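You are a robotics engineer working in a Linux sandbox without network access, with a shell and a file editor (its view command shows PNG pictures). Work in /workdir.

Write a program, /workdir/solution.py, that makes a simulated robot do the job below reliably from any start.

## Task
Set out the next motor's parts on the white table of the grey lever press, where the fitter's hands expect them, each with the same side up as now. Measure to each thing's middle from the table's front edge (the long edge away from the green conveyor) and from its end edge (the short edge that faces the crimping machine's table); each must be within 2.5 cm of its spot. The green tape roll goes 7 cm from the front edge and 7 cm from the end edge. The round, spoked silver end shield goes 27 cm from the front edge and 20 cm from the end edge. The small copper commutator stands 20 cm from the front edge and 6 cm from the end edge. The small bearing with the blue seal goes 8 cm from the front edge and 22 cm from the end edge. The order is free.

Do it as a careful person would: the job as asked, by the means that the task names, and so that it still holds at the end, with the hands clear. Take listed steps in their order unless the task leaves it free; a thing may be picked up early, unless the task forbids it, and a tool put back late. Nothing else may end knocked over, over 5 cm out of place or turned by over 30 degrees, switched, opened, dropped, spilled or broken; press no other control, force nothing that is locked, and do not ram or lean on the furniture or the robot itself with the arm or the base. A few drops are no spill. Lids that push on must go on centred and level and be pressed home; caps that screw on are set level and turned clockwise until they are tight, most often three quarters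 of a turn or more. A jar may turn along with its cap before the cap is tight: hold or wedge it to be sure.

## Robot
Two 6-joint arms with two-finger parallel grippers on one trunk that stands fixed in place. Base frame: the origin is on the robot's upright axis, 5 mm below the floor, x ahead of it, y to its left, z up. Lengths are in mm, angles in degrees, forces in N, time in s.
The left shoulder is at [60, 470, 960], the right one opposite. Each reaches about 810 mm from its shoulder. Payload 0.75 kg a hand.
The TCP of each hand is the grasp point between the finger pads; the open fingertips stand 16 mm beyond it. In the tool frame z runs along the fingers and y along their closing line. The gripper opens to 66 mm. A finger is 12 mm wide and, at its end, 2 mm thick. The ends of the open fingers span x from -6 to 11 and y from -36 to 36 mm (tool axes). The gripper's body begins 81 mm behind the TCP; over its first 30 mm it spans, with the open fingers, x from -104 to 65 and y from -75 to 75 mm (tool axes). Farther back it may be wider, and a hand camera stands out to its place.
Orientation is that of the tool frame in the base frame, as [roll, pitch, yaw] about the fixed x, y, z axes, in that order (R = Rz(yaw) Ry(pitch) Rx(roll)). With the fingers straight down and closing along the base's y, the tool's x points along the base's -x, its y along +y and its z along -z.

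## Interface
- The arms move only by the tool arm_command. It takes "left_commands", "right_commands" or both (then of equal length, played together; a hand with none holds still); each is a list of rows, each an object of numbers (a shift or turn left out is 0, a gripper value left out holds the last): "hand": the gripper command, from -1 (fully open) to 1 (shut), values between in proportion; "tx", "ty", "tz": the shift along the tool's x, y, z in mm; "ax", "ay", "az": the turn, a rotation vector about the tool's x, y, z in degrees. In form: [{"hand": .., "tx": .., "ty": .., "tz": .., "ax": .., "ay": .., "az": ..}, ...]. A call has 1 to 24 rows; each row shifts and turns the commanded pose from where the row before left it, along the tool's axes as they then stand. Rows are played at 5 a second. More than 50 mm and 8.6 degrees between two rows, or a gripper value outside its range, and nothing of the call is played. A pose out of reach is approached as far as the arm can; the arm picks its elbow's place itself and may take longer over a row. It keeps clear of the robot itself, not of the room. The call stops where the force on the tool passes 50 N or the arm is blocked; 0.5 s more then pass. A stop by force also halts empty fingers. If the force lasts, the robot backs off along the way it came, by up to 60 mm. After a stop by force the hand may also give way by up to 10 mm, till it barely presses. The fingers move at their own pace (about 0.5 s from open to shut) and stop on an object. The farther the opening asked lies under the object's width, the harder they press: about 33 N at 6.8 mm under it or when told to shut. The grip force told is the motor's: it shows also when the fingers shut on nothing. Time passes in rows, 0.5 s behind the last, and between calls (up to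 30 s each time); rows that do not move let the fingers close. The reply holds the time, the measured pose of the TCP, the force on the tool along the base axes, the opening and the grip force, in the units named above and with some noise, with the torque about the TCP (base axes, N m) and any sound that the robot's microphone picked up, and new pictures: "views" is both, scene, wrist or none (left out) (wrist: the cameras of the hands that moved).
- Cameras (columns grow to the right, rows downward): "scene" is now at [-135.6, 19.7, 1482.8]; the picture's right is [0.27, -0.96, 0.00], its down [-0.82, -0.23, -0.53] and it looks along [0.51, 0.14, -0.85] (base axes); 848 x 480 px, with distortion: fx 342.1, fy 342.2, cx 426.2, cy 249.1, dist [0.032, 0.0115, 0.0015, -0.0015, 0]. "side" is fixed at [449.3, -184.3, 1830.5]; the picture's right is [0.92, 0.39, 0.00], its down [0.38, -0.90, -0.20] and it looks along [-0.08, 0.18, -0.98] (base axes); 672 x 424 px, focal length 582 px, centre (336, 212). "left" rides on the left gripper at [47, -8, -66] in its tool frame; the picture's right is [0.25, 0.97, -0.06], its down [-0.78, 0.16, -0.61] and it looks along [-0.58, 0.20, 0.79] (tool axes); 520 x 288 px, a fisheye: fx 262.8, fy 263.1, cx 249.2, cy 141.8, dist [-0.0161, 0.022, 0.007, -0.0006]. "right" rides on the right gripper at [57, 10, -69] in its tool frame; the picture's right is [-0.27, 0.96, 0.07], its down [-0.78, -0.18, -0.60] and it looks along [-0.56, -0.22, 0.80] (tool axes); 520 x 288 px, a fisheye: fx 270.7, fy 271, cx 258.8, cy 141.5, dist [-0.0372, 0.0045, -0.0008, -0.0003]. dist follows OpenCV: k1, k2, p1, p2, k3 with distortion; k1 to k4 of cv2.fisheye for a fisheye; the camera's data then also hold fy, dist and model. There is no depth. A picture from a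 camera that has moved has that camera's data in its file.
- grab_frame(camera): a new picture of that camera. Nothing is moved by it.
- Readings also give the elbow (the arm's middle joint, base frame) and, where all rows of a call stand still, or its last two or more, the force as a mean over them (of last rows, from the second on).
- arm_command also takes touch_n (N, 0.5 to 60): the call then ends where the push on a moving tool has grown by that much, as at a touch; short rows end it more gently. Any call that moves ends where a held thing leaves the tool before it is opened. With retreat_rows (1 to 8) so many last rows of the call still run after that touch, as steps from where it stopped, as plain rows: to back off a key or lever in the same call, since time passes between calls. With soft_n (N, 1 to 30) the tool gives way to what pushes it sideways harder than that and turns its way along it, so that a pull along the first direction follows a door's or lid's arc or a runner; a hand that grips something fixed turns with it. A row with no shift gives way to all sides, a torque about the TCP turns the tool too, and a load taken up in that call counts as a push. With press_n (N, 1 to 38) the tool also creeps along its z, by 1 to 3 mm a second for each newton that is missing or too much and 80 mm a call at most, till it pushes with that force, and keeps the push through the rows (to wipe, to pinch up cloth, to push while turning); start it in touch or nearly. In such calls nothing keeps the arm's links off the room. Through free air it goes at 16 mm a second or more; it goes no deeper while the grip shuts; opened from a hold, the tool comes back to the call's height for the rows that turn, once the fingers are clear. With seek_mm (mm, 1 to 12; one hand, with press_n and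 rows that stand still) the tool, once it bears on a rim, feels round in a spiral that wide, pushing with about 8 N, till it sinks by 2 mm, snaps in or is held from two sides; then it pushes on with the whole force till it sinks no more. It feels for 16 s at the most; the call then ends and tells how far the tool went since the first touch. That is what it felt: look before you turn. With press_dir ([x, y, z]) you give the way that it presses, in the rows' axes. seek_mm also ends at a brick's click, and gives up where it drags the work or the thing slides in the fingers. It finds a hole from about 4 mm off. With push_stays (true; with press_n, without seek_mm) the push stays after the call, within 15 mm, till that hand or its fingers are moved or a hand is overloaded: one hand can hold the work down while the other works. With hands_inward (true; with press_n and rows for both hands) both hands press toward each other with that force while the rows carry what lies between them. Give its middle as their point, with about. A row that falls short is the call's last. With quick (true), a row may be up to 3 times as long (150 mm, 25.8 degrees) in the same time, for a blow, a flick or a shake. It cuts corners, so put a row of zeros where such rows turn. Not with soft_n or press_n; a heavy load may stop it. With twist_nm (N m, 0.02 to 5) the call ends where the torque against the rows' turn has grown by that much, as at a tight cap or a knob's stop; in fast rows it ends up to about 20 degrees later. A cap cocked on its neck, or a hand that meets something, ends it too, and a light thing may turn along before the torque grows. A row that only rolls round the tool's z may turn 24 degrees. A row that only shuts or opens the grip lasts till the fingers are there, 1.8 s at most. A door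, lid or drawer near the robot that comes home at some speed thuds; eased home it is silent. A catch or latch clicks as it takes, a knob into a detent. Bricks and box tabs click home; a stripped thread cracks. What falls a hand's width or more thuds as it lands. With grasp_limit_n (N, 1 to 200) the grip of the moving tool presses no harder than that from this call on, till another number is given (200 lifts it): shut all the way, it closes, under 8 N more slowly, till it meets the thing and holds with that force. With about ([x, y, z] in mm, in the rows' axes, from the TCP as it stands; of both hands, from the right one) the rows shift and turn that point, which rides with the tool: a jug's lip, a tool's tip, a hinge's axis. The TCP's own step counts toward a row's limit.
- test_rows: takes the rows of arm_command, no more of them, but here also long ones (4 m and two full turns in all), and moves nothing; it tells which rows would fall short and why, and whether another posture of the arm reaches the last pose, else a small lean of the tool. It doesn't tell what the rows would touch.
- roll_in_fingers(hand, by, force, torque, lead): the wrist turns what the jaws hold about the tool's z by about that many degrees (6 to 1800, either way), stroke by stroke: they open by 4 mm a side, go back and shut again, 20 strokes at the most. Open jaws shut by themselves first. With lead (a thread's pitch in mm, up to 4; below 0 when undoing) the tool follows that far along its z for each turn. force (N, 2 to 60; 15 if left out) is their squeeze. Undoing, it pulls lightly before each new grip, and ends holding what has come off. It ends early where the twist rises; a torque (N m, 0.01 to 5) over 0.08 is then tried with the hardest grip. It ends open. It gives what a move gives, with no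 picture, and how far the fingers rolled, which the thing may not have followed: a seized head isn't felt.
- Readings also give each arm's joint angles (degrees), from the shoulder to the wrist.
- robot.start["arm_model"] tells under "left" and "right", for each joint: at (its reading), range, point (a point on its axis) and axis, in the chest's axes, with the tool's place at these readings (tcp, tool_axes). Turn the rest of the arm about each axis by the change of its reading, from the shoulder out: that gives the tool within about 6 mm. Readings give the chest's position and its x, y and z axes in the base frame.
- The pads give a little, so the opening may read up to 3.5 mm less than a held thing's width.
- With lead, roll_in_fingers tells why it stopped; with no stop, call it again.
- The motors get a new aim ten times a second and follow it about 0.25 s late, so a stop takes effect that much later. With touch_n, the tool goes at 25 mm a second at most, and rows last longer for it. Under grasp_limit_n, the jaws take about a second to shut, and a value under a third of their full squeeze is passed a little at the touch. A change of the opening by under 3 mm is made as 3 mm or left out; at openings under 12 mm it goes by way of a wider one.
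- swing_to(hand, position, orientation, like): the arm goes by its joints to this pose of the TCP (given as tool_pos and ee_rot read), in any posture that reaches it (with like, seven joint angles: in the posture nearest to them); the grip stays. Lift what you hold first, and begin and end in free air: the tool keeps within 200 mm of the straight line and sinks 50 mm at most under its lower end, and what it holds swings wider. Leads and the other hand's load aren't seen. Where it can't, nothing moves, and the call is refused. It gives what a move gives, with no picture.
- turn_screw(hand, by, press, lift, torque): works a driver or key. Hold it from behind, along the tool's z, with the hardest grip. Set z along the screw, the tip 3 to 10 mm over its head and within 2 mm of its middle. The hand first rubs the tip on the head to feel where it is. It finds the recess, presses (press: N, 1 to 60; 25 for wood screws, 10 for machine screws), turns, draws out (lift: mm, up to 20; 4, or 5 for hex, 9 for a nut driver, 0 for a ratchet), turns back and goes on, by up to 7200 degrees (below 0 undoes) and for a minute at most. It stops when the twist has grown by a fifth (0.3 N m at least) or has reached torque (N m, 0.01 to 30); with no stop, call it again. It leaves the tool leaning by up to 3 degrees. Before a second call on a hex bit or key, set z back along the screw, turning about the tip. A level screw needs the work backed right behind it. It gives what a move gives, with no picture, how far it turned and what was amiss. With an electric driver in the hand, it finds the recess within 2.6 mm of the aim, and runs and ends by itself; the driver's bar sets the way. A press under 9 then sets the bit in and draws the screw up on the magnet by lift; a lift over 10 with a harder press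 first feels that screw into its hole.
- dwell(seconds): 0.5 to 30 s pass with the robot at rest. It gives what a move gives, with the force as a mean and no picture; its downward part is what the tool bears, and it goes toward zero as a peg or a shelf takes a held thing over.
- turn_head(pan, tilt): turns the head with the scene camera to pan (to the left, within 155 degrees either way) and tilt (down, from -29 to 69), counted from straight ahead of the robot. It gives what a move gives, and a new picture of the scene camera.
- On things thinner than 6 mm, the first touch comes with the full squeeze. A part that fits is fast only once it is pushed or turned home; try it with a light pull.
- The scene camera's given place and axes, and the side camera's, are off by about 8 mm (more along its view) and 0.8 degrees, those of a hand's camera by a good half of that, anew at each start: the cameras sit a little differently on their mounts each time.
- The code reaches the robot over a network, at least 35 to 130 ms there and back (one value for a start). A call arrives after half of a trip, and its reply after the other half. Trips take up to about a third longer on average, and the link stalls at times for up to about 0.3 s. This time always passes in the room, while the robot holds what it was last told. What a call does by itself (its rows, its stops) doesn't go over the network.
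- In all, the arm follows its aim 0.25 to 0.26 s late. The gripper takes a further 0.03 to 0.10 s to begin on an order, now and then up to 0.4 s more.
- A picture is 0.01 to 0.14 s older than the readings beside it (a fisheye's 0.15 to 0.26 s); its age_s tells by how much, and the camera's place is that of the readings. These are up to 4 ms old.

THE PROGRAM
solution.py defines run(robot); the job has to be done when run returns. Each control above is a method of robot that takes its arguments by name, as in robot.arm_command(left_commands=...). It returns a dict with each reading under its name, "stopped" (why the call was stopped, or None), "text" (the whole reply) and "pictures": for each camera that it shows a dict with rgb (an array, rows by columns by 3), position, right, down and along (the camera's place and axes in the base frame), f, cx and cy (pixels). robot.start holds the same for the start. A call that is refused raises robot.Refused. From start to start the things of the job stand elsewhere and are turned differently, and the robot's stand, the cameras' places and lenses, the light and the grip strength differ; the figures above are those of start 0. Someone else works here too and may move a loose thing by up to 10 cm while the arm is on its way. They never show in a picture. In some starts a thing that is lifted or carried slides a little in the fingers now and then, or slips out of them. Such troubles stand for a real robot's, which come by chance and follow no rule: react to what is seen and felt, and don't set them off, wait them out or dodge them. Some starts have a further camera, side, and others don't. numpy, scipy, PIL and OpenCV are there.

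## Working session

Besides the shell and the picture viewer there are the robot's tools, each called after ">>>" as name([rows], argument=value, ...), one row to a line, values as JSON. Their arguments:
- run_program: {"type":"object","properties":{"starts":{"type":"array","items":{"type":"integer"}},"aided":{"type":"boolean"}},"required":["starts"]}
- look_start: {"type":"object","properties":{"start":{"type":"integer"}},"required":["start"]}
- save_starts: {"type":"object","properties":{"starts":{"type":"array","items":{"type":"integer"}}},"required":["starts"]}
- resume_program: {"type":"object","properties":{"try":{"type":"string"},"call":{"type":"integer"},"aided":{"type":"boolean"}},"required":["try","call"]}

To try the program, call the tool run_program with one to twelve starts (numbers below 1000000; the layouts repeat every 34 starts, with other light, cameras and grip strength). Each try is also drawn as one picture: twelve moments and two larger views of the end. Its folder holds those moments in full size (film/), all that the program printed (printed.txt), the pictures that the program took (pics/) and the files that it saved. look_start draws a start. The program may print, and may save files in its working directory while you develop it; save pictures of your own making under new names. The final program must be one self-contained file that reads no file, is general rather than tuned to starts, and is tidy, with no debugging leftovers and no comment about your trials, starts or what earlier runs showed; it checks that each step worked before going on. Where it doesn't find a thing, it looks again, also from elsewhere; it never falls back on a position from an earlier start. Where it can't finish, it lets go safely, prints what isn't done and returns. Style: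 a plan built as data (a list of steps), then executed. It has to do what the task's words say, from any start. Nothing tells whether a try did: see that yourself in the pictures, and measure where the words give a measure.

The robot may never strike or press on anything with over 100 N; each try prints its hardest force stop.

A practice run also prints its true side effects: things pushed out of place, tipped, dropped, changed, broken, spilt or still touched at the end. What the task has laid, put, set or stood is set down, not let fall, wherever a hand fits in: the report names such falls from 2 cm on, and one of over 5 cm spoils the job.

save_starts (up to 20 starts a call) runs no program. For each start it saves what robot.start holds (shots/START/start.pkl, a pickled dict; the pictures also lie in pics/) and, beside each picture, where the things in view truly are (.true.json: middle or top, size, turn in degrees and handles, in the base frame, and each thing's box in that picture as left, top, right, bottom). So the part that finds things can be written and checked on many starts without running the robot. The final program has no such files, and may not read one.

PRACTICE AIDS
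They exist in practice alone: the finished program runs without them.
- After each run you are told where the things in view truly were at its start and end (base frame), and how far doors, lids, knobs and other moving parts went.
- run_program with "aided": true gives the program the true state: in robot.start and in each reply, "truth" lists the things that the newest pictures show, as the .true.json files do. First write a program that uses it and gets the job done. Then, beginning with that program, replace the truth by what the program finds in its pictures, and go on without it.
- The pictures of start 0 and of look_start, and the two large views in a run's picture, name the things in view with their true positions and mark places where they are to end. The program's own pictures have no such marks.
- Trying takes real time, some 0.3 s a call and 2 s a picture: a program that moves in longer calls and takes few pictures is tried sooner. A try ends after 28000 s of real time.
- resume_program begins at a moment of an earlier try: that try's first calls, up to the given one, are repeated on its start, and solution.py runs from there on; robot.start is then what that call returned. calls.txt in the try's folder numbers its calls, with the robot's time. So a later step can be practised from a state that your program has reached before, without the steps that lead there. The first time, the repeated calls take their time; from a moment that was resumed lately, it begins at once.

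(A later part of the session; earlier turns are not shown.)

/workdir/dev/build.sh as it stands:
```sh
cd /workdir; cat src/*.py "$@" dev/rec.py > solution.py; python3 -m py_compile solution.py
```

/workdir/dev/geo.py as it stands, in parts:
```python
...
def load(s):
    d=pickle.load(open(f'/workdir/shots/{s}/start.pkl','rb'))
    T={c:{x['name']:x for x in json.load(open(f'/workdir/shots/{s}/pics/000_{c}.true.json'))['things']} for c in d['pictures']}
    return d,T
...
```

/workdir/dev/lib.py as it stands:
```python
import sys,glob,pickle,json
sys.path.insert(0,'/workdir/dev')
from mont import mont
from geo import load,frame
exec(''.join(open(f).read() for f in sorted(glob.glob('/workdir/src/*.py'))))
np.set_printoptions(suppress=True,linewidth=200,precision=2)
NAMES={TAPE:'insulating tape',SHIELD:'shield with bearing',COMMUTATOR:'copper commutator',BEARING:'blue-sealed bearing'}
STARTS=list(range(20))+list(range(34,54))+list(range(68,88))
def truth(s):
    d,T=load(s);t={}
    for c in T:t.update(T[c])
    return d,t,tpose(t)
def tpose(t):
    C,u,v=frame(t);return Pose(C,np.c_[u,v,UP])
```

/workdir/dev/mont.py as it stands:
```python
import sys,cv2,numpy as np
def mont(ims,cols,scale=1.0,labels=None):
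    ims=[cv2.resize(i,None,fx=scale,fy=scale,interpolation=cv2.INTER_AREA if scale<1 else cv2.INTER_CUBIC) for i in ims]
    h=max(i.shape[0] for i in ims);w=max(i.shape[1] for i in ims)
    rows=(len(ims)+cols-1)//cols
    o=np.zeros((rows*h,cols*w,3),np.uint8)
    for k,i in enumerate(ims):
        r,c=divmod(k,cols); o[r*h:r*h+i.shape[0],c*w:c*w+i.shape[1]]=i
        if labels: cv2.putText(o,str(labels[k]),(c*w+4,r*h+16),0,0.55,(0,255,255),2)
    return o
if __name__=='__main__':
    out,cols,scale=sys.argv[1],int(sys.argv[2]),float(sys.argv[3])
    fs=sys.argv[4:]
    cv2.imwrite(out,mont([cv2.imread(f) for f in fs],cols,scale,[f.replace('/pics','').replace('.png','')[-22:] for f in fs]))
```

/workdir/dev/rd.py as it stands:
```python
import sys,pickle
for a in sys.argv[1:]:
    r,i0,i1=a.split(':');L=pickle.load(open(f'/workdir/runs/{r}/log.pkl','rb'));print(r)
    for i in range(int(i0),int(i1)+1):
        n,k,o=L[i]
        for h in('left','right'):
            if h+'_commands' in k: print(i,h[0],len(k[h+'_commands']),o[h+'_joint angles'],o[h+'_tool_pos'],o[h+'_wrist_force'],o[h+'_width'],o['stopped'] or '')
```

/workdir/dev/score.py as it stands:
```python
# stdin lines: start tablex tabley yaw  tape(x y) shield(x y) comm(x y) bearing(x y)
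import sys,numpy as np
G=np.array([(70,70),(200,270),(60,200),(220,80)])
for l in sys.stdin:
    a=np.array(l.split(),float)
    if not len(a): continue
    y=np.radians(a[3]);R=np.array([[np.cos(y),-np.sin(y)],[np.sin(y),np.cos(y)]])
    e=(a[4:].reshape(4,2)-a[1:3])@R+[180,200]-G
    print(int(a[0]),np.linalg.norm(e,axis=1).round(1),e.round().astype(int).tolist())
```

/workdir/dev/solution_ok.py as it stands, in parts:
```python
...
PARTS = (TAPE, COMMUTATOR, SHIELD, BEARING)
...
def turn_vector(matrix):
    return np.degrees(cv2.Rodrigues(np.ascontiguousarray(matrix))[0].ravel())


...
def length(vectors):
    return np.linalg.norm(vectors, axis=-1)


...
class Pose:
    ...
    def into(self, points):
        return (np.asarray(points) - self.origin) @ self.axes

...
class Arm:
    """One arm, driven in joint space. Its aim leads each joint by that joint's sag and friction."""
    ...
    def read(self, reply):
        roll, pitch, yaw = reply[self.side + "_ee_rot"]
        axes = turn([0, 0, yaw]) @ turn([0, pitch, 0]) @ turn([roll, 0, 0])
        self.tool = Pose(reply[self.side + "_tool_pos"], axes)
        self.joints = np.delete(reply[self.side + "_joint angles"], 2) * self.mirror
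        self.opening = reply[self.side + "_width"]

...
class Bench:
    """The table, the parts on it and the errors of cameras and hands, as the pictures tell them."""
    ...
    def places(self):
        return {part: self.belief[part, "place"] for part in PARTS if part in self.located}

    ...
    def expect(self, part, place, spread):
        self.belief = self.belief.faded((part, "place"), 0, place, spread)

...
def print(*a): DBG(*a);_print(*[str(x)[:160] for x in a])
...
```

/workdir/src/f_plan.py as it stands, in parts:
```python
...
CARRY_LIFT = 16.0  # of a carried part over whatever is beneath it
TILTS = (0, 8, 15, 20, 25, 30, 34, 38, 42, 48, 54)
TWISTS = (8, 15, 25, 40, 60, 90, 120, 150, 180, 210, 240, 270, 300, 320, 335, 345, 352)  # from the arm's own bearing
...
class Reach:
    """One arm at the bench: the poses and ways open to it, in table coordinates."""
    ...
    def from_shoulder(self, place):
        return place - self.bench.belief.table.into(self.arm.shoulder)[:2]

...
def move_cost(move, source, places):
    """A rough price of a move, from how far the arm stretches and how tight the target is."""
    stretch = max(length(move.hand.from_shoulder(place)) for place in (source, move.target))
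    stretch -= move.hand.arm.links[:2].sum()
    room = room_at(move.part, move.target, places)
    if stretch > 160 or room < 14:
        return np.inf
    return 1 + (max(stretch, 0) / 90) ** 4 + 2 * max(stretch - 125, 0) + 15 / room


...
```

View /workdir/runs/010_start38/film.png

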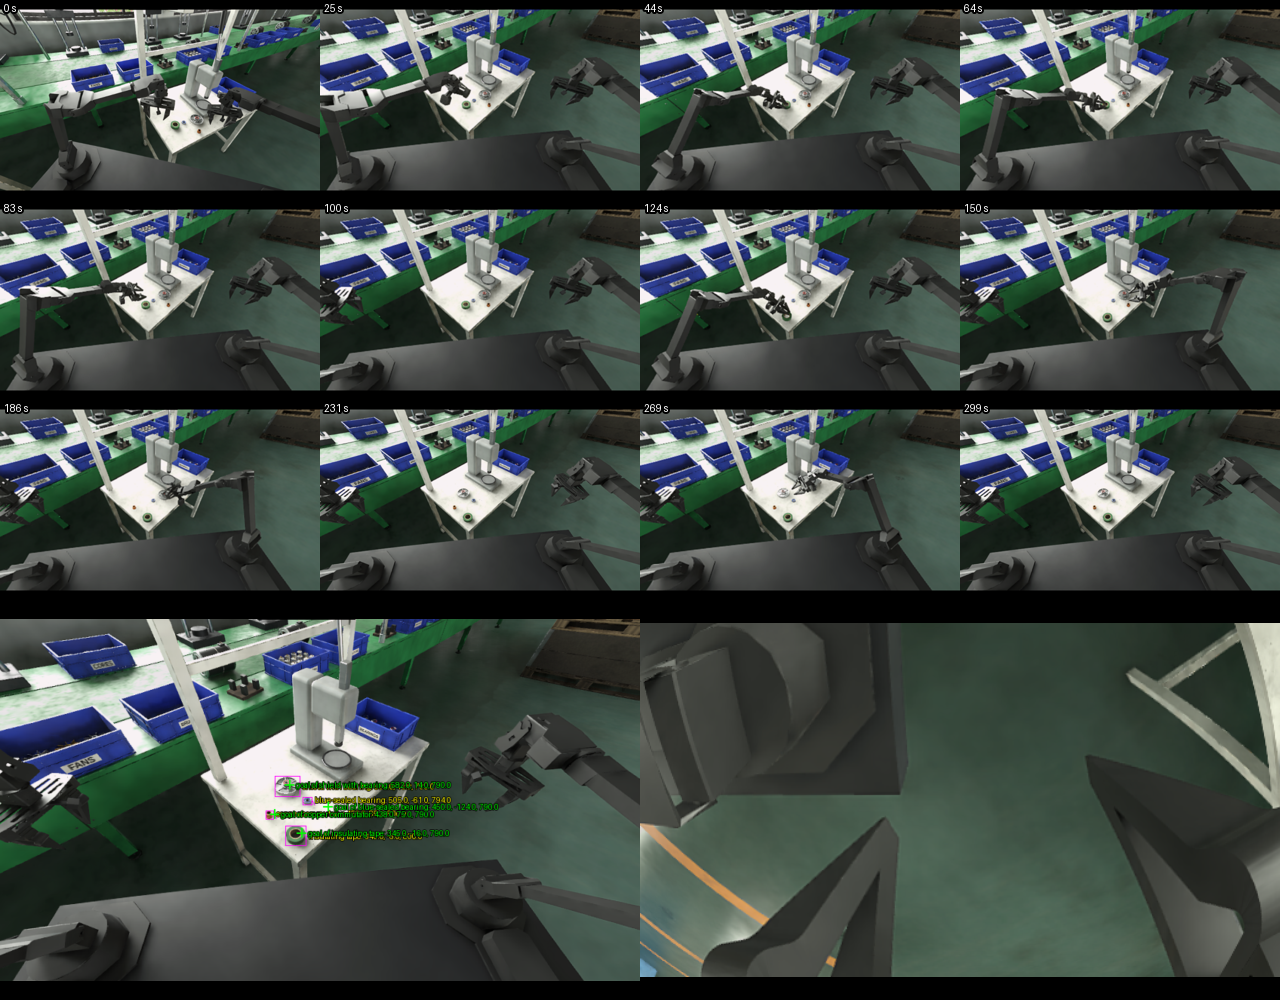

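```bash
cd /workdir && cat > dev/t15.py <<'E'
exec(open('/workdir/dev/lib.py').read())
class R: pass
for s in range(20):
    d,t,TP=truth(s);R.start=d;arms=[Arm(R,h) for h in('left','right')];b=Bench(TP,arms);hands=[Reach(a,b) for a in arms]
    for k in (0,34,68):
        t2=truth(s+k)[1]
        for p in PARTS:
            if NAMES[p] in t2: b.expect(p,tpose(t2).into(t2[NAMES[p]]['centre'])[:2],1);b.located.add(p)
    f=lambda q:round(min(length(H.from_shoulder(np.array(q))) for H in hands))
    print(s,[f(b.places[p]) for p in PARTS],[f(p.spot) for p in PARTS],[truth(s+k)[2].into([0,0,0]).round().tolist() for k in (0,34,68)],round(turn_vector(TP.axes)[2]),[b.places[p].round().astype(int).tolist() for p in PARTS])
print(arms[0].links,arms[0].shoulder)
E
python3 dev/t15.py
```

```text
0 [612, 575, 657, 594] [563, 537, 680, 572] [[-207.0, -178.0, -785.0], [-207.0, -178.0, -785.0], [-207.0, -178.0, -785.0]] -42 [[126, 313], [170, 87], [294, 154], [116, 193]]
1 [672, 637, 668, 611] [564, 553, 702, 571] [[-180.0, -221.0, -775.0], [-180.0, -221.0, -775.0], [-180.0, -221.0, -775.0]] -48 [[155, 329], [148, 154], [230, 176], [114, 235]]
2 [527, 583, 684, 581] [561, 529, 670, 579] [[-212.0, -171.0, -787.0], [-212.0, -171.0, -787.0], [-212.0, -171.0, -787.0]] -40 [[43, 350], [157, 91], [230, 185], [112, 227]]
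3 [672, 424, 498, 554] [497, 573, 675, 485] [[-185.0, -155.0, -779.0], [-185.0, -155.0, -779.0], [-185.0, -155.0, -779.0]] -51 [[150, 299], [158, 15], [320, 83], [102, 137]]
4 [618, 489, 586, 604] [537, 546, 693, 521] [[-163.0, -184.0, -790.0], [-163.0, -184.0, -790.0], [-163.0, -184.0, -790.0]] -50 [[134, 170], [253, 49], [311, 141], [208, 163]]
5 [528, 241, 350, 393] [313, 416, 417, 231] [[-161.0, -193.0, -775.0], [-161.0, -193.0, -775.0], [-161.0, -193.0, -775.0]] -90 [[66, 336], [268, 105], [222, 206], [113, 208]]
6 [511, 601, 671, 656] [522, 514, 665, 607] [[-152.0, -244.0, -775.0], [-152.0, -244.0, -775.0], [-152.0, -244.0, -775.0]] -46 [[44, 262], [163, 70], [298, 141], [206, 175]]
7 [615, 586, 661, 560] [541, 521, 666, 626] [[-204.0, -220.0, -774.0], [-204.0, -220.0, -774.0], [-204.0, -220.0, -774.0]] -40 [[150, 258], [152, 45], [301, 101], [98, 139]]
8 [293, 387, 522, 351] [344, 272, 398, 466] [[-217.0, -187.0, -778.0], [-217.0, -187.0, -778.0], [-217.0, -187.0, -778.0]] -5 [[94, 266], [155, 129], [301, 130], [135, 176]]
9 [499, 622, 706, 541] [503, 476, 621, 625] [[-174.0, -209.0, -786.0], [-174.0, -209.0, -786.0], [-174.0, -209.0, -786.0]] -38 [[80, 246], [237, 75], [289, 155], [124, 163]]
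10 [546, 543, 656, 618] [551, 557, 702, 551] [[-200.0, -186.0, -778.0], [-200.0, -186.0, -778.0], [-200.0, -186.0, -778.0]] -46 [[47, 231], [165, 73], [230, 185], [120, 224]]
11 [664, 587, 653, 631] [562, 544, 691, 604] [[-207.0, -218.0, -778.0], [-207.0, -217.0, -778.0], [-207.0, -218.0, -778.0]] -43 [[170, 285], [204, 65], [311, 113], [147, 152]]
12 [207, 331, 430, 284] [291, 209, 334, 405] [[-177.0, -195.0, -778.0], [-177.0, -195.0, -778.0], [-177.0, -195.0, -778.0]] -2 [[37, 161], [144, 98], [254, 92], [120, 149]]
13 [653, 555, 559, 577] [502, 584, 685, 496] [[-202.0, -159.0, -776.0], [-202.0, -159.0, -776.0], [-202.0, -159.0, -776.0]] -50 [[114, 326], [98, 130], [295, 135], [168, 161]]
14 [560, 280, 373, 433] [319, 432, 450, 260] [[-197.0, -201.0, -770.0], [-196.0, -201.0, -770.0], [-197.0, -201.0, -770.0]] -86 [[88, 354], [137, 70], [258, 199], [106, 224]]
15 [616, 549, 633, 546] [555, 526, 668, 614] [[-224.0, -191.0, -786.0], [-224.0, -191.0, -786.0], [-224.0, -191.0, -786.0]] -38 [[146, 294], [159, 22], [266, 90], [74, 134]]
16 [613, 536, 568, 595] [500, 580, 685, 496] [[-204.0, -152.0, -790.0], [-204.0, -152.0, -790.0], [-204.0, -152.0, -790.0]] -49 [[84, 310], [151, 119], [285, 145], [122, 176]]
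17 [381, 493, 505, 393] [315, 244, 373, 437] [[-225.0, -200.0, -779.0], [-225.0, -200.0, -779.0], [-224.0, -200.0, -779.0]] -1 [[207, 245], [265, 45], [314, 139], [206, 167]]
18 [646, 585, 637, 501] [453, 451, 603, 589] [[-60.0, -241.0, -789.0], [-60.0, -241.0, -789.0], [-60.0, -241.0, -789.0]] -50 [[223, 336], [204, 117], [316, 139], [117, 164]]
19 [615, 497, 573, 606] [524, 550, 693, 518] [[-187.0, -161.0, -774.0], [-187.0, -161.0, -774.0], [-187.0, -161.0, -774.0]] -47 [[122, 271], [170, 59], [294, 127], [183, 168]]
[305.86 300.04 199.72] [ 59.9 470.  959.8]
```

```bash
cd /workdir && python3 - <<'E'
def sub(f,a,b):
    s=open(f).read(); assert s.count(a)==1,(f,a,s.count(a)); open(f,'w').write(s.replace(a,b))
f='src/f_plan.py'
sub(f,"38, 42, 48, 54)","38, 42, 46)  # any flatter, and the gripper's body would meet the table")
sub(f,"stretch > 160","stretch > 150")
E
sh dev/build.sh; export OMP_NUM_THREADS=1 OPENBLAS_NUM_THREADS=1; (python3 dev/t14.py 0 > /tmp/a0 &  python3 dev/t14.py 1 > /tmp/a1; wait); cat /tmp/a0 /tmp/a1
```

```text
2 e [230. 185.] [282. 256.] room 38 dist [751, 762] ['e']  3.7
1 120
7 e [301. 101.] [296. 193.] room 23 dist [757, 750] ['e']  3.6
11 t [170. 285.] [248. 345.] room 91 dist [753, 870] ['t']  15.6
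2 120
```

>>> run_program(starts=[15,16,17,18,19,137,138,139,140,142,145,146])

```text
start 15: the program ran to its end; ended at 229 s after 127 calls; force stops 0; side effects: none; picture: runs/011_start15/film.png
truly, at the start (base frame, mm): insulating tape middle [590.0, 155.0, 795.0], turned 56.0 degrees; lever press table top [559.0, 60.0, 786.0], turned -38.0 degrees; shield with bearing middle [559.0, -80.0, 796.0], turned -44.0 degrees; copper commutator middle [433.0, -67.0, 796.0], turned -146.0 degrees; blue-sealed bearing middle [435.0, 73.0, 791.0], turned -46.0 degrees; press-fit bearing middle [559.0, -80.0, 810.0], slid to 0.0 (shut 0.0, open 9.0)
truly, at the end (base frame, mm): insulating tape middle [394.0, 24.0, 795.0], turned 72.0 degrees; lever press table top [559.0, 60.0, 786.0], turned -38.0 degrees; shield with bearing middle [620.0, 100.0, 796.0], turned -15.0 degrees; copper commutator middle [467.0, 127.0, 796.0], turned -175.0 degrees; blue-sealed bearing middle [516.0, -58.0, 791.0], turned -60.0 degrees
truly, parts that move: press-fit bearing slides from 0 (shut) to 9 (open) mm: 0 at the start, 0 to 0 on the way, 0 at the end; lever press ram slides from 0 (shut) to 60 (open) mm: -0 at the start, -0 to -0 on the way, -0 at the end; lever press lever turns from 0 (shut) to 100 (open) degrees: -0 at the start, -0 to -0 on the way, -0 at the end
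Planning anew: the end shield is not in sight

start 16: the program ran to its end; ended at 159 s after 94 calls; force stops 0; side effects: none; picture: runs/011_start16/film.png
truly, at the start (base frame, mm): insulating tape middle [538.0, 86.0, 799.0], turned 50.0 degrees; lever press table top [518.0, -59.0, 790.0], turned -49.0 degrees; shield with bearing middle [545.0, -174.0, 800.0], turned 130.0 degrees; copper commutator middle [438.0, -90.0, 801.0], turned 5.0 degrees; blue-sealed bearing middle [462.0, -31.0, 795.0], turned 102.0 degrees; press-fit bearing middle [545.0, -174.0, 814.0], slid to 0.0 (shut 0.0, open 9.0); lever press ram middle [711.0, -250.0, 1055.0], slid to -0.0 (shut 0.0, open 60.0)
truly, at the end (base frame, mm): insulating tape middle [350.0, -50.0, 799.0], turned 69.0 degrees; lever press table top [518.0, -59.0, 790.0], turned -49.0 degrees; shield with bearing middle [592.0, -24.0, 800.0], turned 144.0 degrees; copper commutator middle [446.0, 36.0, 801.0], turned 11.0 degrees; blue-sealed bearing middle [456.0, -167.0, 795.0], turned 91.0 degrees
truly, parts that move: press-fit bearing slides from 0 (shut) to 9 (open) mm: 0 at the start, 0 to 0 on the way, 0 at the end; lever press ram slides from 0 (shut) to 60 (open) mm: -0 at the start, -0 to -0 on the way, -0 at the end

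start 17: the program ran to its end; ended at 156 s after 89 calls; force stops 0; side effects: none; picture: runs/011_start17/film.png
truly, at the start (base frame, mm): insulating tape middle [440.0, 438.0, 789.0], turned 89.0 degrees; lever press table top [412.0, 393.0, 779.0], turned -1.0 degrees; shield with bearing middle [544.0, 330.0, 789.0], turned 3.0 degrees; copper commutator middle [493.0, 237.0, 790.0], turned -54.0 degrees; blue-sealed bearing middle [436.0, 360.0, 784.0], turned 25.0 degrees; press-fit bearing middle [544.0, 330.0, 804.0], slid to 0.0 (shut 0.0, open 9.0); lever press ram middle [682.0, 407.0, 1044.0], slid to -0.0 (shut 0.0, open 60.0)
truly, at the end (base frame, mm): insulating tape middle [296.0, 263.0, 789.0], turned 83.0 degrees; lever press table top [412.0, 393.0, 779.0], turned -1.0 degrees; shield with bearing middle [430.0, 454.0, 789.0], turned 15.0 degrees; copper commutator middle [292.0, 398.0, 790.0], turned -14.0 degrees; blue-sealed bearing middle [446.0, 273.0, 784.0], turned 14.0 degrees; press-fit bearing middle [430.0, 454.0, 804.0], slid to 0.0 (shut 0.0, open 9.0); lever press ram middle [682.0, 407.0, 1044.0], slid to -0.0 (shut 0.0, open 60.0)
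truly, parts that move: press-fit bearing slides from 0 (shut) to 9 (open) mm: 0 at the start, 0 to 0 on the way, 0 at the end; lever press ram slides from 0 (shut) to 60 (open) mm: -0 at the start, -0 to -0 on the way, -0 at the end; lever press lever turns from 0 (shut) to 100 (open) degrees: -0 at the start, -0 to -0 on the way, -0 at the end

start 18: the program ran to its end; ended at 193 s after 107 calls; force stops 0; side effects: none; picture: runs/011_start18/film.png
truly, at the start (base frame, mm): insulating tape middle [624.0, 154.0, 798.0], turned -142.0 degrees; lever press table top [492.0, 100.0, 789.0], turned -50.0 degrees; shield with bearing middle [533.0, -43.0, 799.0], turned 124.0 degrees; copper commutator middle [444.0, 28.0, 799.0], turned -101.0 degrees; blue-sealed bearing middle [424.0, 125.0, 794.0], turned 2.0 degrees; press-fit bearing middle [533.0, -43.0, 813.0], slid to 0.0 (shut 0.0, open 9.0); lever press ram middle [682.0, -93.0, 1054.0], slid to -0.0 (shut 0.0, open 60.0)
truly, at the end (base frame, mm): insulating tape middle [319.0, 94.0, 798.0], turned -144.0 degrees; lever press table top [492.0, 100.0, 789.0], turned -50.0 degrees; shield with bearing middle [565.0, 128.0, 799.0], turned 123.0 degrees; copper commutator middle [420.0, 192.0, 799.0], turned -107.0 degrees; blue-sealed bearing middle [429.0, -10.0, 794.0], turned 8.0 degrees
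truly, parts that move: press-fit bearing slides from 0 (shut) to 9 (open) mm: 0 at the start, 0 to 0 on the way, 0 at the end; lever press ram slides from 0 (shut) to 60 (open) mm: -0 at the start, -0 to -0 on the way, -0 at the end; lever press lever turns from 0 (shut) to 100 (open) degrees: -0 at the start, -0 to -0 on the way, -0 at the end
Planning anew: the left arm stopped: stopped in row 10 (left hand): the held thing left the tool; the commanded pose is now the measured one

start 19: the program ran to its end; ended at 167 s after 94 calls; force stops 0; side effects: none; picture: runs/011_start19/film.png
truly, at the start (base frame, mm): insulating tape middle [526.0, 69.0, 783.0], turned 139.0 degrees; lever press table top [514.0, -22.0, 774.0], turned -47.0 degrees; shield with bearing middle [538.0, -155.0, 783.0], turned 32.0 degrees; copper commutator middle [404.0, -111.0, 783.0], turned 108.0 degrees; blue-sealed bearing middle [493.0, -46.0, 778.0], turned 132.0 degrees; press-fit bearing middle [538.0, -155.0, 798.0], slid to 0.0 (shut 0.0, open 9.0); lever press ram middle [712.0, -206.0, 1039.0], slid to -0.0 (shut 0.0, open 60.0)
truly, at the end (base frame, mm): insulating tape middle [346.0, -28.0, 783.0], turned 150.0 degrees; lever press table top [514.0, -22.0, 774.0], turned -47.0 degrees; shield with bearing middle [582.0, 13.0, 783.0], turned 42.0 degrees; copper commutator middle [437.0, 71.0, 783.0], turned 116.0 degrees; blue-sealed bearing middle [457.0, -129.0, 778.0], turned 130.0 degrees
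truly, parts that move: press-fit bearing slides from 0 (shut) to 9 (open) mm: 0 at the start, 0 to 0 on the way, 0 at the end; lever press ram slides from 0 (shut) to 60 (open) mm: -0 at the start, -0 to -0 on the way, -0 at the end; lever press lever turns from 0 (shut) to 100 (open) degrees: -0 at the start, -0 to -0 on the way, -0 at the end

start 137: the program ran to its end; ended at 212 s after 123 calls; force stops 0; side effects: none; picture: runs/011_start137/film.png
truly, at the start (base frame, mm): insulating tape middle [633.0, 119.0, 784.0], turned 68.0 degrees; lever press table top [554.0, 14.0, 775.0], turned -48.0 degrees; shield with bearing middle [570.0, -39.0, 785.0], turned -138.0 degrees; copper commutator middle [498.0, 7.0, 786.0], turned -55.0 degrees; blue-sealed bearing middle [536.0, 87.0, 780.0], turned 30.0 degrees; press-fit bearing middle [570.0, -39.0, 799.0], slid to 0.0 (shut 0.0, open 9.0); lever press ram middle [750.0, -173.0, 1040.0], slid to -0.0 (shut 0.0, open 60.0)
truly, at the end (base frame, mm): insulating tape middle [380.0, 10.0, 784.0], turned 37.0 degrees; lever press table top [554.0, 14.0, 775.0], turned -48.0 degrees; shield with bearing middle [619.0, 43.0, 785.0], turned -134.0 degrees; copper commutator middle [471.0, 100.0, 786.0], turned -104.0 degrees; blue-sealed bearing middle [494.0, -96.0, 780.0], turned 40.0 degrees
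truly, parts that move: press-fit bearing slides from 0 (shut) to 9 (open) mm: 0 at the start, 0 to 0 on the way, 0 at the end; lever press ram slides from 0 (shut) to 60 (open) mm: -0 at the start, -0 to -0 on the way, -0 at the end; lever press lever turns from 0 (shut) to 100 (open) degrees: -0 at the start, -0 to -0 on the way, -0 at the end
Planning anew: the commutator is not where it should be

start 138: the program ran to its end; ended at 160 s after 93 calls; force stops 0; side effects: none; picture: runs/011_start138/film.png
truly, at the start (base frame, mm): insulating tape middle [531.0, 235.0, 797.0], turned -6.0 degrees; lever press table top [539.0, 32.0, 787.0], turned -40.0 degrees; shield with bearing middle [568.0, -11.0, 797.0], turned -130.0 degrees; copper commutator middle [451.0, -37.0, 798.0], turned 141.0 degrees; blue-sealed bearing middle [504.0, 96.0, 792.0], turned 15.0 degrees; press-fit bearing middle [568.0, -11.0, 812.0], slid to 0.0 (shut 0.0, open 9.0)
truly, at the end (base frame, mm): insulating tape middle [372.0, 9.0, 797.0], turned -31.0 degrees; lever press table top [539.0, 32.0, 787.0], turned -40.0 degrees; shield with bearing middle [608.0, 75.0, 797.0], turned -112.0 degrees; copper commutator middle [453.0, 111.0, 798.0], turned 152.0 degrees; blue-sealed bearing middle [495.0, -86.0, 792.0], turned -15.0 degrees
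truly, parts that move: press-fit bearing slides from 0 (shut) to 9 (open) mm: 0 at the start, 0 to 0 on the way, 0 at the end; lever press ram slides from 0 (shut) to 60 (open) mm: -0 at the start, -0 to -0 on the way, -0 at the end

start 139: the program ran to its end; ended at 184 s after 103 calls; force stops 0; side effects: none; picture: runs/011_start139/film.png
truly, at the start (base frame, mm): insulating tape middle [564.0, 26.0, 789.0], turned -135.0 degrees; lever press table top [506.0, -60.0, 779.0], turned -51.0 degrees; shield with bearing middle [503.0, -243.0, 789.0], turned -106.0 degrees; copper commutator middle [348.0, -159.0, 790.0], turned -124.0 degrees; blue-sealed bearing middle [408.0, -38.0, 784.0], turned -111.0 degrees; press-fit bearing middle [503.0, -243.0, 804.0], slid to 0.0 (shut 0.0, open 9.0); lever press ram middle [690.0, -258.0, 1044.0], slid to -0.0 (shut 0.0, open 60.0)
truly, at the end (base frame, mm): insulating tape middle [337.0, -58.0, 789.0], turned -148.0 degrees; lever press table top [506.0, -60.0, 779.0], turned -51.0 degrees; shield with bearing middle [574.0, -30.0, 789.0], turned -99.0 degrees; copper commutator middle [437.0, 35.0, 790.0], turned -119.0 degrees; blue-sealed bearing middle [441.0, -165.0, 784.0], turned -124.0 degrees
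truly, parts that move: press-fit bearing slides from 0 (shut) to 9 (open) mm: 0 at the start, 0 to 0 on the way, 0 at the end; lever press ram slides from 0 (shut) to 60 (open) mm: -0 at the start, -0 to -0 on the way, -0 at the end
Planning anew: the end shield is not where it should be

start 140: the program ran to its end; ended at 157 s after 91 calls; force stops 0; side effects: none; picture: runs/011_start140/film.png
truly, at the start (base frame, mm): insulating tape middle [462.0, 0.0, 800.0], turned -122.0 degrees; lever press table top [515.0, -16.0, 790.0], turned -50.0 degrees; shield with bearing middle [554.0, -154.0, 799.0], turned -140.0 degrees; copper commutator middle [446.0, -169.0, 800.0], turned -102.0 degrees; blue-sealed bearing middle [505.0, -61.0, 794.0], turned -90.0 degrees; press-fit bearing middle [554.0, -154.0, 814.0], slid to 0.0 (shut 0.0, open 9.0); lever press ram middle [705.0, -209.0, 1055.0], slid to -0.0 (shut 0.0, open 60.0)
truly, at the end (base frame, mm): insulating tape middle [347.0, -13.0, 800.0], turned -126.0 degrees; lever press table top [515.0, -16.0, 790.0], turned -50.0 degrees; shield with bearing middle [589.0, 12.0, 799.0], turned -130.0 degrees; copper commutator middle [443.0, 79.0, 800.0], turned -85.0 degrees; blue-sealed bearing middle [453.0, -123.0, 794.0], turned -90.0 degrees
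truly, parts that move: press-fit bearing slides from 0 (shut) to 9 (open) mm: 0 at the start, 0 to 0 on the way, 0 at the end; lever press ram slides from 0 (shut) to 60 (open) mm: -0 at the start, -0 to -0 on the way, -0 at the end; lever press lever turns from 0 (shut) to 100 (open) degrees: -0 at the start, -0 to -0 on the way, -0 at the end

start 142: the program ran to its end; ended at 241 s after 125 calls; force stops 0; side effects: none; picture: runs/011_start142/film.png
truly, at the start (base frame, mm): insulating tape middle [500.0, 210.0, 783.0], turned -87.0 degrees; lever press table top [550.0, 69.0, 775.0], turned -46.0 degrees; shield with bearing middle [589.0, -57.0, 784.0], turned -136.0 degrees; copper commutator middle [445.0, -9.0, 785.0], turned 15.0 degrees; blue-sealed bearing middle [550.0, 33.0, 779.0], turned 68.0 degrees; press-fit bearing middle [589.0, -57.0, 799.0], slid to 0.0 (shut 0.0, open 9.0); lever press ram middle [753.0, -110.0, 1040.0], slid to -0.0 (shut 0.0, open 60.0)
truly, at the end (base frame, mm): insulating tape middle [383.0, 56.0, 783.0], turned -73.0 degrees; lever press table top [550.0, 69.0, 775.0], turned -46.0 degrees; shield with bearing middle [618.0, 104.0, 784.0], turned -120.0 degrees; copper commutator middle [473.0, 156.0, 785.0], turned 27.0 degrees; blue-sealed bearing middle [496.0, -44.0, 779.0], turned 45.0 degrees
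truly, parts that move: press-fit bearing slides from 0 (shut) to 9 (open) mm: 0 at the start, 0 to 0 on the way, 0 at the end; lever press ram slides from 0 (shut) to 60 (open) mm: -0 at the start, -0 to -0 on the way, -0 at the end; lever press lever turns from 0 (shut) to 100 (open) degrees: -0 at the start, -0 to -0 on the way, -0 at the end
Planning anew: the tape roll is not in sight

start 145: the program ran to its end; ended at 190 s after 105 calls; force stops 0; side effects: none; picture: runs/011_start145/film.png
truly, at the start (base frame, mm): insulating tape middle [481.0, 202.0, 795.0], turned 123.0 degrees; lever press table top [531.0, 104.0, 786.0], turned -38.0 degrees; shield with bearing middle [589.0, 2.0, 796.0], turned 51.0 degrees; copper commutator middle [499.0, -29.0, 797.0], turned -130.0 degrees; blue-sealed bearing middle [464.0, 110.0, 791.0], turned -165.0 degrees; press-fit bearing middle [589.0, 2.0, 810.0], slid to 0.0 (shut 0.0, open 9.0); lever press ram middle [756.0, -48.0, 1051.0], slid to -0.0 (shut 0.0, open 60.0)
truly, at the end (base frame, mm): insulating tape middle [365.0, 66.0, 795.0], turned 122.0 degrees; lever press table top [531.0, 104.0, 786.0], turned -38.0 degrees; shield with bearing middle [590.0, 146.0, 796.0], turned 58.0 degrees; copper commutator middle [439.0, 175.0, 797.0], turned -137.0 degrees; blue-sealed bearing middle [490.0, -16.0, 791.0], turned -172.0 degrees
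truly, parts that move: press-fit bearing slides from 0 (shut) to 9 (open) mm: 0 at the start, 0 to 0 on the way, 0 at the end; lever press ram slides from 0 (shut) to 60 (open) mm: -0 at the start, -0 to -0 on the way, -0 at the end; lever press lever turns from 0 (shut) to 100 (open) degrees: -0 at the start, -0 to -0 on the way, -0 at the end
Planning anew: the blue-sealed bearing is not where it should be

start 146: the program ran to its end; ended at 284 s after 161 calls; force stops 1, the hardest at 50 N; side effects: none; picture: runs/011_start146/film.png
truly, at the start (base frame, mm): insulating tape middle [472.0, 112.0, 788.0], turned -130.0 degrees; lever press table top [542.0, -5.0, 778.0], turned -46.0 degrees; shield with bearing middle [566.0, -52.0, 788.0], turned -136.0 degrees; copper commutator middle [440.0, -82.0, 789.0], turned -54.0 degrees; blue-sealed bearing middle [518.0, 55.0, 783.0], turned -136.0 degrees; press-fit bearing middle [566.0, -52.0, 802.0], slid to 0.0 (shut 0.0, open 9.0); lever press ram middle [745.0, -184.0, 1043.0], slid to -0.0 (shut 0.0, open 60.0)
truly, at the end (base frame, mm): insulating tape middle [375.0, -18.0, 788.0], turned -134.0 degrees; lever press table top [542.0, -5.0, 778.0], turned -46.0 degrees; shield with bearing middle [609.0, 27.0, 788.0], turned -120.0 degrees; copper commutator middle [462.0, 77.0, 789.0], turned -43.0 degrees; blue-sealed bearing middle [488.0, -117.0, 783.0], turned -148.0 degrees
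truly, parts that move: press-fit bearing slides from 0 (shut) to 9 (open) mm: 0 at the start, 0 to 0 on the way, 0 at the end; lever press ram slides from 0 (shut) to 60 (open) mm: -0 at the start, -0 to -0 on the way, -0 at the end
Planning anew: the left arm stopped: stopped in row 13 (left hand): the force on the tool passed its limit at 50 N (the readings are from after the stop); the c
```

```bash
cd /workdir && python3 dev/score.py <<'E'
15 559 60 -38 394 24 620 100 467 127 516 -58
16 518 -59 -49 350 -50 592 -24 446 36 456 -167
17 412 393 -1 296 263 430 454 292 398 446 273
18 492 100 -50 319 94 565 128 420 192 429 -10
19 514 -22 -47 346 -28 582 13 437 71 457 -129
137 554 14 -48 380 10 619 43 471 100 494 -96
138 539 32 -40 372 9 608 75 453 111 495 -86
139 506 -60 -51 337 -58 574 -30 437 35 441 -165
140 515 -16 -50 347 -13 589 12 443 79 453 -123
142 550 69 -46 383 56 618 104 473 156 496 -44
145 531 104 -38 365 66 590 146 439 175 490 -16
146 542 -5 -46 375 -18 609 27 462 77 488 -117
E
python3 dev/stats.py '011*'; grep -v "see \|depth\|width" runs/011_start146/dbg.txt | cut -c1-330
```

```text
15 [2.1 3.6 7.3 1.3] [[2, 0], [3, -1], [6, -4], [-1, 1]]
16 [11.5  9.1  8.1  2.5] [[-7, 9], [2, 9], [1, 8], [1, 2]]
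17 [4.2 9.2 2.9 4. ] [[-4, -2], [-3, -9], [0, 3], [-4, 1]]
18 [7.2 6.7 5.1 3.9] [[3, -6], [5, 4], [3, 4], [4, 1]]
19 [3.  3.7 7.1 5.4] [[0, 3], [1, 4], [-1, 7], [-1, 5]]
137 [4.  3.  4.2 2.4] [[-3, -2], [2, -2], [1, -4], [2, 2]]
138 [5.9 9.  6.2 2.5] [[-3, 5], [5, 7], [3, 5], [2, 1]]
139 [2.1 1.8 6.7 3.5] [[2, 0], [-1, 2], [3, 6], [1, 3]]
140 [3.2 7.7 6.  4.3] [[0, 3], [6, 5], [1, 6], [2, 4]]
142 [3.4 3.8 6.4 4.6] [[3, 1], [2, 3], [4, 5], [4, 3]]
145 [3.4 0.9 3.9 1.6] [[3, -2], [1, -1], [4, -1], [2, 0]]
146 [3.4 3.5 5.5 4.5] [[3, 1], [4, 0], [5, -1], [3, 3]]
011_start137 max force (60, [28.8, -31.2, -1.2]) True
011_start138 max force (34, [23.2, -31.6, 0.4]) True
011_start139 max force (13, [27.6, -27.0, -1.1]) True
011_start140 max force (65, [-27.8, -22.3, 1.0]) True
011_start142 max force (66, [29.7, 25.2, 0.6]) True
011_start146 max force (59, [30.3, 23.9, 0.6]) True
011_start15 max force (109, [22.4, 34.4, 0.2]) True
011_start16 max force (65, [-28.2, -22.0, -1.8]) True
011_start19 max force (72, [26.9, 25.7, -0.4]) True
t 12 miss [ 0.1 -0.   0.4] [0.5 0.9 1. ] [1.1 1.5 2. ] w 13.0 18.0 off 3.5 9.4 z -3.8 2.5
c 12 miss [-0.2  0.3 -0. ] [1.1 0.6 1.9] [2.3 1.8 5.2] w 24.6 28.6 off 3.5 6.4 z -3.2 0.3
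e 17 miss [0.3 0.2 1.8] [1.  0.4 2.3] [2.7 0.9 5.4] w 41.2 42.4 off 2.9 7.9 z -5.9 2.6
b 14 miss [-0.1  0.1  2.4] [0.9 0.7 0.7] [1.7 1.4 4. ] w 29.9 31.0 off 1.7 3.4 z -2.9 0.4
011_start139 71 right e 25 [1.  0.8 5.1] [42.4, 42.4] 3 [-2.2 -0.2] 0.1
011_start145 59 left e 34 [ 1.8 -0.1  4.8] [42.0, 42.0] 9 [-1.2  0.4] -1.8
011_start146 85 left e 34 [0.5 0.8 1.6] [41.2] 9 None -5.9
011_start15 39 left c 20 [-1.8  0.  -5.2] [25.2, 25.2] 9 [ 4.6 -4.4] -1.8
011_start15 94 left e 25 [1.9 0.4 4.5] [42.4, 42.4] 3 [1.2 0.4] 0.7
011_start16 18 left t 0 [-0.1  0.6  0.3] [14.2, 14.1] 3 [-6.1  7.1] 0.7
011_start17 56 left e 0 [-2.7  0.9  5.4] [41.5, 41.5] 6 [ 0.2 -7.9] -0.4
011_start18 18 left t 15 [-0.4 -0.8  0.3] [13.8, 13.3] 3 [ 1.7 -8.1] 2.5
011_start18 58 left e 30 [0.3 0.4 1. ] [42.2] 0 None
[6] PLAN [('l', 't', [70.0, 70.0]), ('l', 'c', [60.0, 200.0]), ('r', 'e', [190.0, 130.0]), ('l', 'e', [200.0, 270.0]), ('l', 'b', [130.0, 150.0]), ('r', 'b', [220.0, 80.0])] 2.0
[18] take left tape roll [ 45.  227.6] tilt 0 tw 335 345 miss [ 0.1  0.5 -0.4]
[30]   put off by [ 0.  -0.3]
[38] take left commutator [161.3  71.7] tilt 25 tw 352 352 miss [-1.   0.2 -1.1]
[51]   put off by [ 3.7 -1.6]
[64] take right end shield [228.7 181.9] tilt 20 tw 8 8 miss [-0.3  0.3 -2. ]
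[76]   put off by [-0.9  3.4]
[85] take left end shield [189.6 134. ] tilt 34 tw 352 352 miss [0.5 0.8 1.6]
[88] Planning anew: the left arm stopped: stopped in row 13 (left hand): the force on the tool passed its limit at 50 N (the readings are from after the stop); the commanded pose is now the measured one
[99] PLAN [('l', 'e', [200.0, 270.0]), ('l', 'b', [150.0, 150.0]), ('r', 'b', [220.0, 80.0])] 0.7
[107] take left end shield [210.7 247.8] tilt 38 tw 352 352 miss [-0.2 -0.2 -0.8]
[119]   put off by [ 1.6 -2.3]
[127] take left blue-sealed bearing [118.4 222.2] tilt 15 tw 352 352 miss [-1.3 -0.5  1.7]
[138]   put off by [ 3.3 -0.9]
[147] take right blue-sealed bearing [153.4 149.5] tilt 8 tw 15 15 miss [ 1.7 -0.2  2.7]
[159]   put off by [-0.2  0.4]
[161] PLAN [] 0.0
[161] cpu 17
```

```bash
cd /workdir && python3 dev/rd.py 011_start146:85:97 011_start146:107:114; sed -n '/^\[85\]/,/^\[99\]/p' runs/011_start146/dbg.txt | cut -c1-160; sed -n 86,92p runs/011_start146/calls.txt; ls runs/011_start146/film; python3 - <<'E'
import pickle
L=pickle.load(open('/workdir/runs/011_start146/log.pkl','rb'))
print(L[88][2]['text'])
for r in L[88][1]['left_commands']: print({k:round(v,1) for k,v in r.items()})
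E
```

```text
011_start146
85 l 7 [46.7, 58.5, 0.0, 50.3, 13.0, 38.9, 162.2] [505.2, -42.9, 803.7] [4.2, -5.0, 6.2] 61.6 
86 l 6 [46.7, 58.6, 0.0, 50.3, 13.0, 38.9, 162.0] [505.2, -42.9, 802.9] [0.7, -0.9, 6.2] 41.2 
87 l 6 [46.7, 57.6, 0.0, 50.1, 12.0, 40.8, 163.3] [504.1, -40.6, 812.1] [1.4, -0.5, -11.4] 41.2 
88 l 15 [37.4, 66.8, 0.0, 32.1, 10.9, 50.1, 165.5] [597.2, 22.3, 808.8] [-29.0, 22.7, 0.7] 41.2 stopped in row 13 (left hand): the force on the tool passed its limit at 50 N (the readings are from after the stop); the commanded pose is now the measured one
89 l 3 [37.6, 67.1, 0.0, 31.8, 10.8, 50.2, 165.6] [596.5, 21.3, 807.2] [1.6, 0.0, 1.8] 41.2 
90 l 3 [37.6, 67.2, 0.0, 32.2, 10.8, 49.8, 165.5] [596.1, 21.9, 803.1] [-0.5, 0.1, 3.6] 41.2 
91 l 3 [37.6, 67.8, 0.0, 31.3, 10.8, 49.3, 165.4] [598.4, 20.0, 802.9] [-27.5, 20.1, 8.0] 41.2 
92 l 3 [37.5, 67.7, 0.0, 31.7, 11.0, 49.0, 165.3] [598.5, 20.0, 802.9] [27.8, -21.4, 2.3] 41.2 
93 l 3 [37.5, 67.7, 0.0, 31.6, 11.0, 49.1, 165.3] [598.5, 19.9, 802.9] [-9.5, 6.4, 3.5] 41.2 
94 l 4 [37.5, 67.7, 0.0, 31.6, 11.0, 49.4, 165.3] [597.8, 20.2, 802.2] [-20.7, 15.6, 0.2] 62.4 
95 l 9 [37.7, 66.3, 0.0, 30.0, 10.5, 52.4, 166.0] [596.9, 18.4, 825.5] [21.4, -16.4, -6.0] 62.4 
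96 l 8 [37.7, 63.6, 0.0, 25.2, 9.6, 60.2, 167.7] [594.1, 19.8, 877.8] [8.1, -5.9, -7.2] 62.4 
97 l 2 [37.7, 63.6, 0.0, 23.7, 9.5, 61.2, 168.0] [595.0, 19.1, 886.0] [26.1, -19.3, 0.1] 66.0 
011_start146
107 l 7 [37.2, 63.1, 0.0, 43.0, 14.8, 38.3, 160.6] [598.3, 21.0, 800.8] [-5.3, 3.3, 5.7] 62.0 
108 l 6 [37.2, 63.3, 0.0, 42.4, 14.7, 38.7, 160.3] [599.6, 21.6, 801.6] [-25.4, 18.6, 5.7] 41.2 
109 l 5 [37.2, 62.4, 0.0, 42.8, 14.5, 40.0, 160.9] [596.5, 22.4, 807.8] [7.9, -4.9, -11.3] 41.2 
110 l 7 [35.2, 59.2, 0.0, 48.4, 15.2, 37.1, 160.0] [605.7, 46.1, 812.0] [28.5, -18.9, -10.6] 41.2 
111 l 5 [35.4, 60.6, 0.0, 47.7, 15.9, 35.8, 159.4] [607.1, 42.5, 802.9] [-14.8, 11.0, 2.6] 41.2 
112 l 3 [35.4, 60.7, 0.0, 48.0, 16.3, 35.3, 158.9] [607.2, 41.6, 801.7] [9.2, -6.6, 3.2] 41.2 
113 l 3 [35.4, 60.7, 0.0, 48.0, 16.3, 35.2, 158.9] [607.4, 41.5, 801.7] [4.1, -3.2, 5.4] 41.2 
114 l 3 [35.4, 60.7, 0.0, 48.0, 16.3, 35.0, 158.9] [607.5, 41.5, 801.5] [12.6, -8.8, 2.4] 41.2 
[85] take left end shield [189.6 134. ] tilt 34 tw 352 352 miss [0.5 0.8 1.6]
[86]   width 41.2
[88] Planning anew: the left arm stopped: stopped in row 13 (left hand): the force on the tool passed its limit at 50 N (the readings are from after the stop); 
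[90]    depth 3 -1.6 [-0.5 -1.1 -5.7]
[91]    depth 6 -5.7 [ 2.5 -0.8 -5.9]
[92]    depth 9 -5.9 [ 2.6 -0.7 -5.9]
[99]    see scene t[70.6 68.5]x1.040 c[ 64.3 198. ]x1.067 e[210.7 248.7]x0.995 b[118.7 222.1]x1.002 T [278.7 -10.1 779.8 -45.6]
86 152.5 s arm_command
87 154.3 s arm_command
88 157.6 s arm_command
89 158.9 s arm_command
90 160.1 s arm_command
91 161.3 s arm_command
92 162.5 s arm_command
00_0s.png
01_13s.png
02_36s.png
03_54s.png
04_70s.png
05_98s.png
06_119s.png
07_154s.png
08_177s.png
09_207s.png
10_259s.png
11_284s.png
time: 157.6
left_tool_pos: [597.2, 22.3, 808.8]
left_ee_rot: [176.3, -32.2, -46.2]
left_wrist_force: [-29.0, 22.7, 0.7]
left_ft_torque: [-0.25, -0.25, 0.09]
left_width: 41.2
left_grasp_force: 30.6
left_joint angles: [37.4, 66.8, 0.0, 32.1, 10.9, 50.1, 165.5]
left_elbow: [298.2, 287.9, 1024.1]
right_tool_pos: [244.5, -469.3, 1049.5]
right_ee_rot: [-179.8, 0.0, 10.3]
right_wrist_force: [1.2, -1.1, 1.7]
right_ft_torque: [0.03, 0.28, 0.01]
right_width: 66.0
right_grasp_force: 0.0
right_joint angles: [0.0, -33.4, 0.0, 122.2, 0.2, 91.1, 169.7]
right_elbow: [-55.0, -470.1, 1243.2]
left joints allow a turn about the tool's z of: [340.0, -10.0]
chest position: [-0.0, -0.1, 960.0]
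chest axes: [[1.0, 0.0, 0.0], [0.0, 1.0, 0.0], [0.0, 0.0, 1.0]]
head pan, tilt: [-5.8, 50.0]
stops so far: 1, the hardest at 50 N
stopped in row 13 (left hand): the force on the tool passed its limit at 50 N (the readings are from after the stop); the commanded pose is now the measured one
{'tx': 3.8, 'ty': 1.8, 'tz': -3.4, 'ax': -0.3, 'ay': 0.4, 'az': 0.2}
{'tx': -17.9, 'ty': -14.2, 'tz': 24.5, 'ax': 0.4, 'ay': -2.5, 'az': -1.3}
{'tx': 5.1, 'ty': -12.0, 'tz': 2.6, 'ax': 0.5, 'ay': 0.1, 'az': -0.8}
{'tx': 4.4, 'ty': -11.8, 'tz': 2.1, 'ax': 0.5, 'ay': 0.1, 'az': -0.8}
{'tx': 3.3, 'ty': -11.6, 'tz': 1.5, 'ax': 0.5, 'ay': 0.1, 'az': -0.8}
{'tx': 7.4, 'ty': -11.0, 'tz': -7.1, 'ax': 0.6, 'ay': 0.8, 'az': -0.7}
{'tx': -0.6, 'ty': -11.0, 'tz': -1.3, 'ax': 0.6, 'ay': 0.2, 'az': -0.8}
{'tx': -0.9, 'ty': -11.2, 'tz': -1.3, 'ax': 0.6, 'ay': 0.1, 'az': -0.8}
{'tx': -1.3, 'ty': -11.4, 'tz': -1.4, 'ax': 0.5, 'ay': -0.0, 'az': -0.8}
{'tx': -9.7, 'ty': -11.0, 'tz': 5.1, 'ax': 0.2, 'ay': -0.9, 'az': -0.8}
{'tx': 14.5, 'ty': -11.1, 'tz': -24.0, 'ax': 0.8, 'ay': 2.2, 'az': -0.5}
{'tx': -5.7, 'ty': -11.6, 'tz': -4.0, 'ax': 0.6, 'ay': 0.0, 'az': -0.8}
{'tx': -6.0, 'ty': -11.7, 'tz': -4.2, 'ax': 0.6, 'ay': 0.0, 'az': -0.8}
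{'tz': 0.0}
{'tz': 0.0}
```

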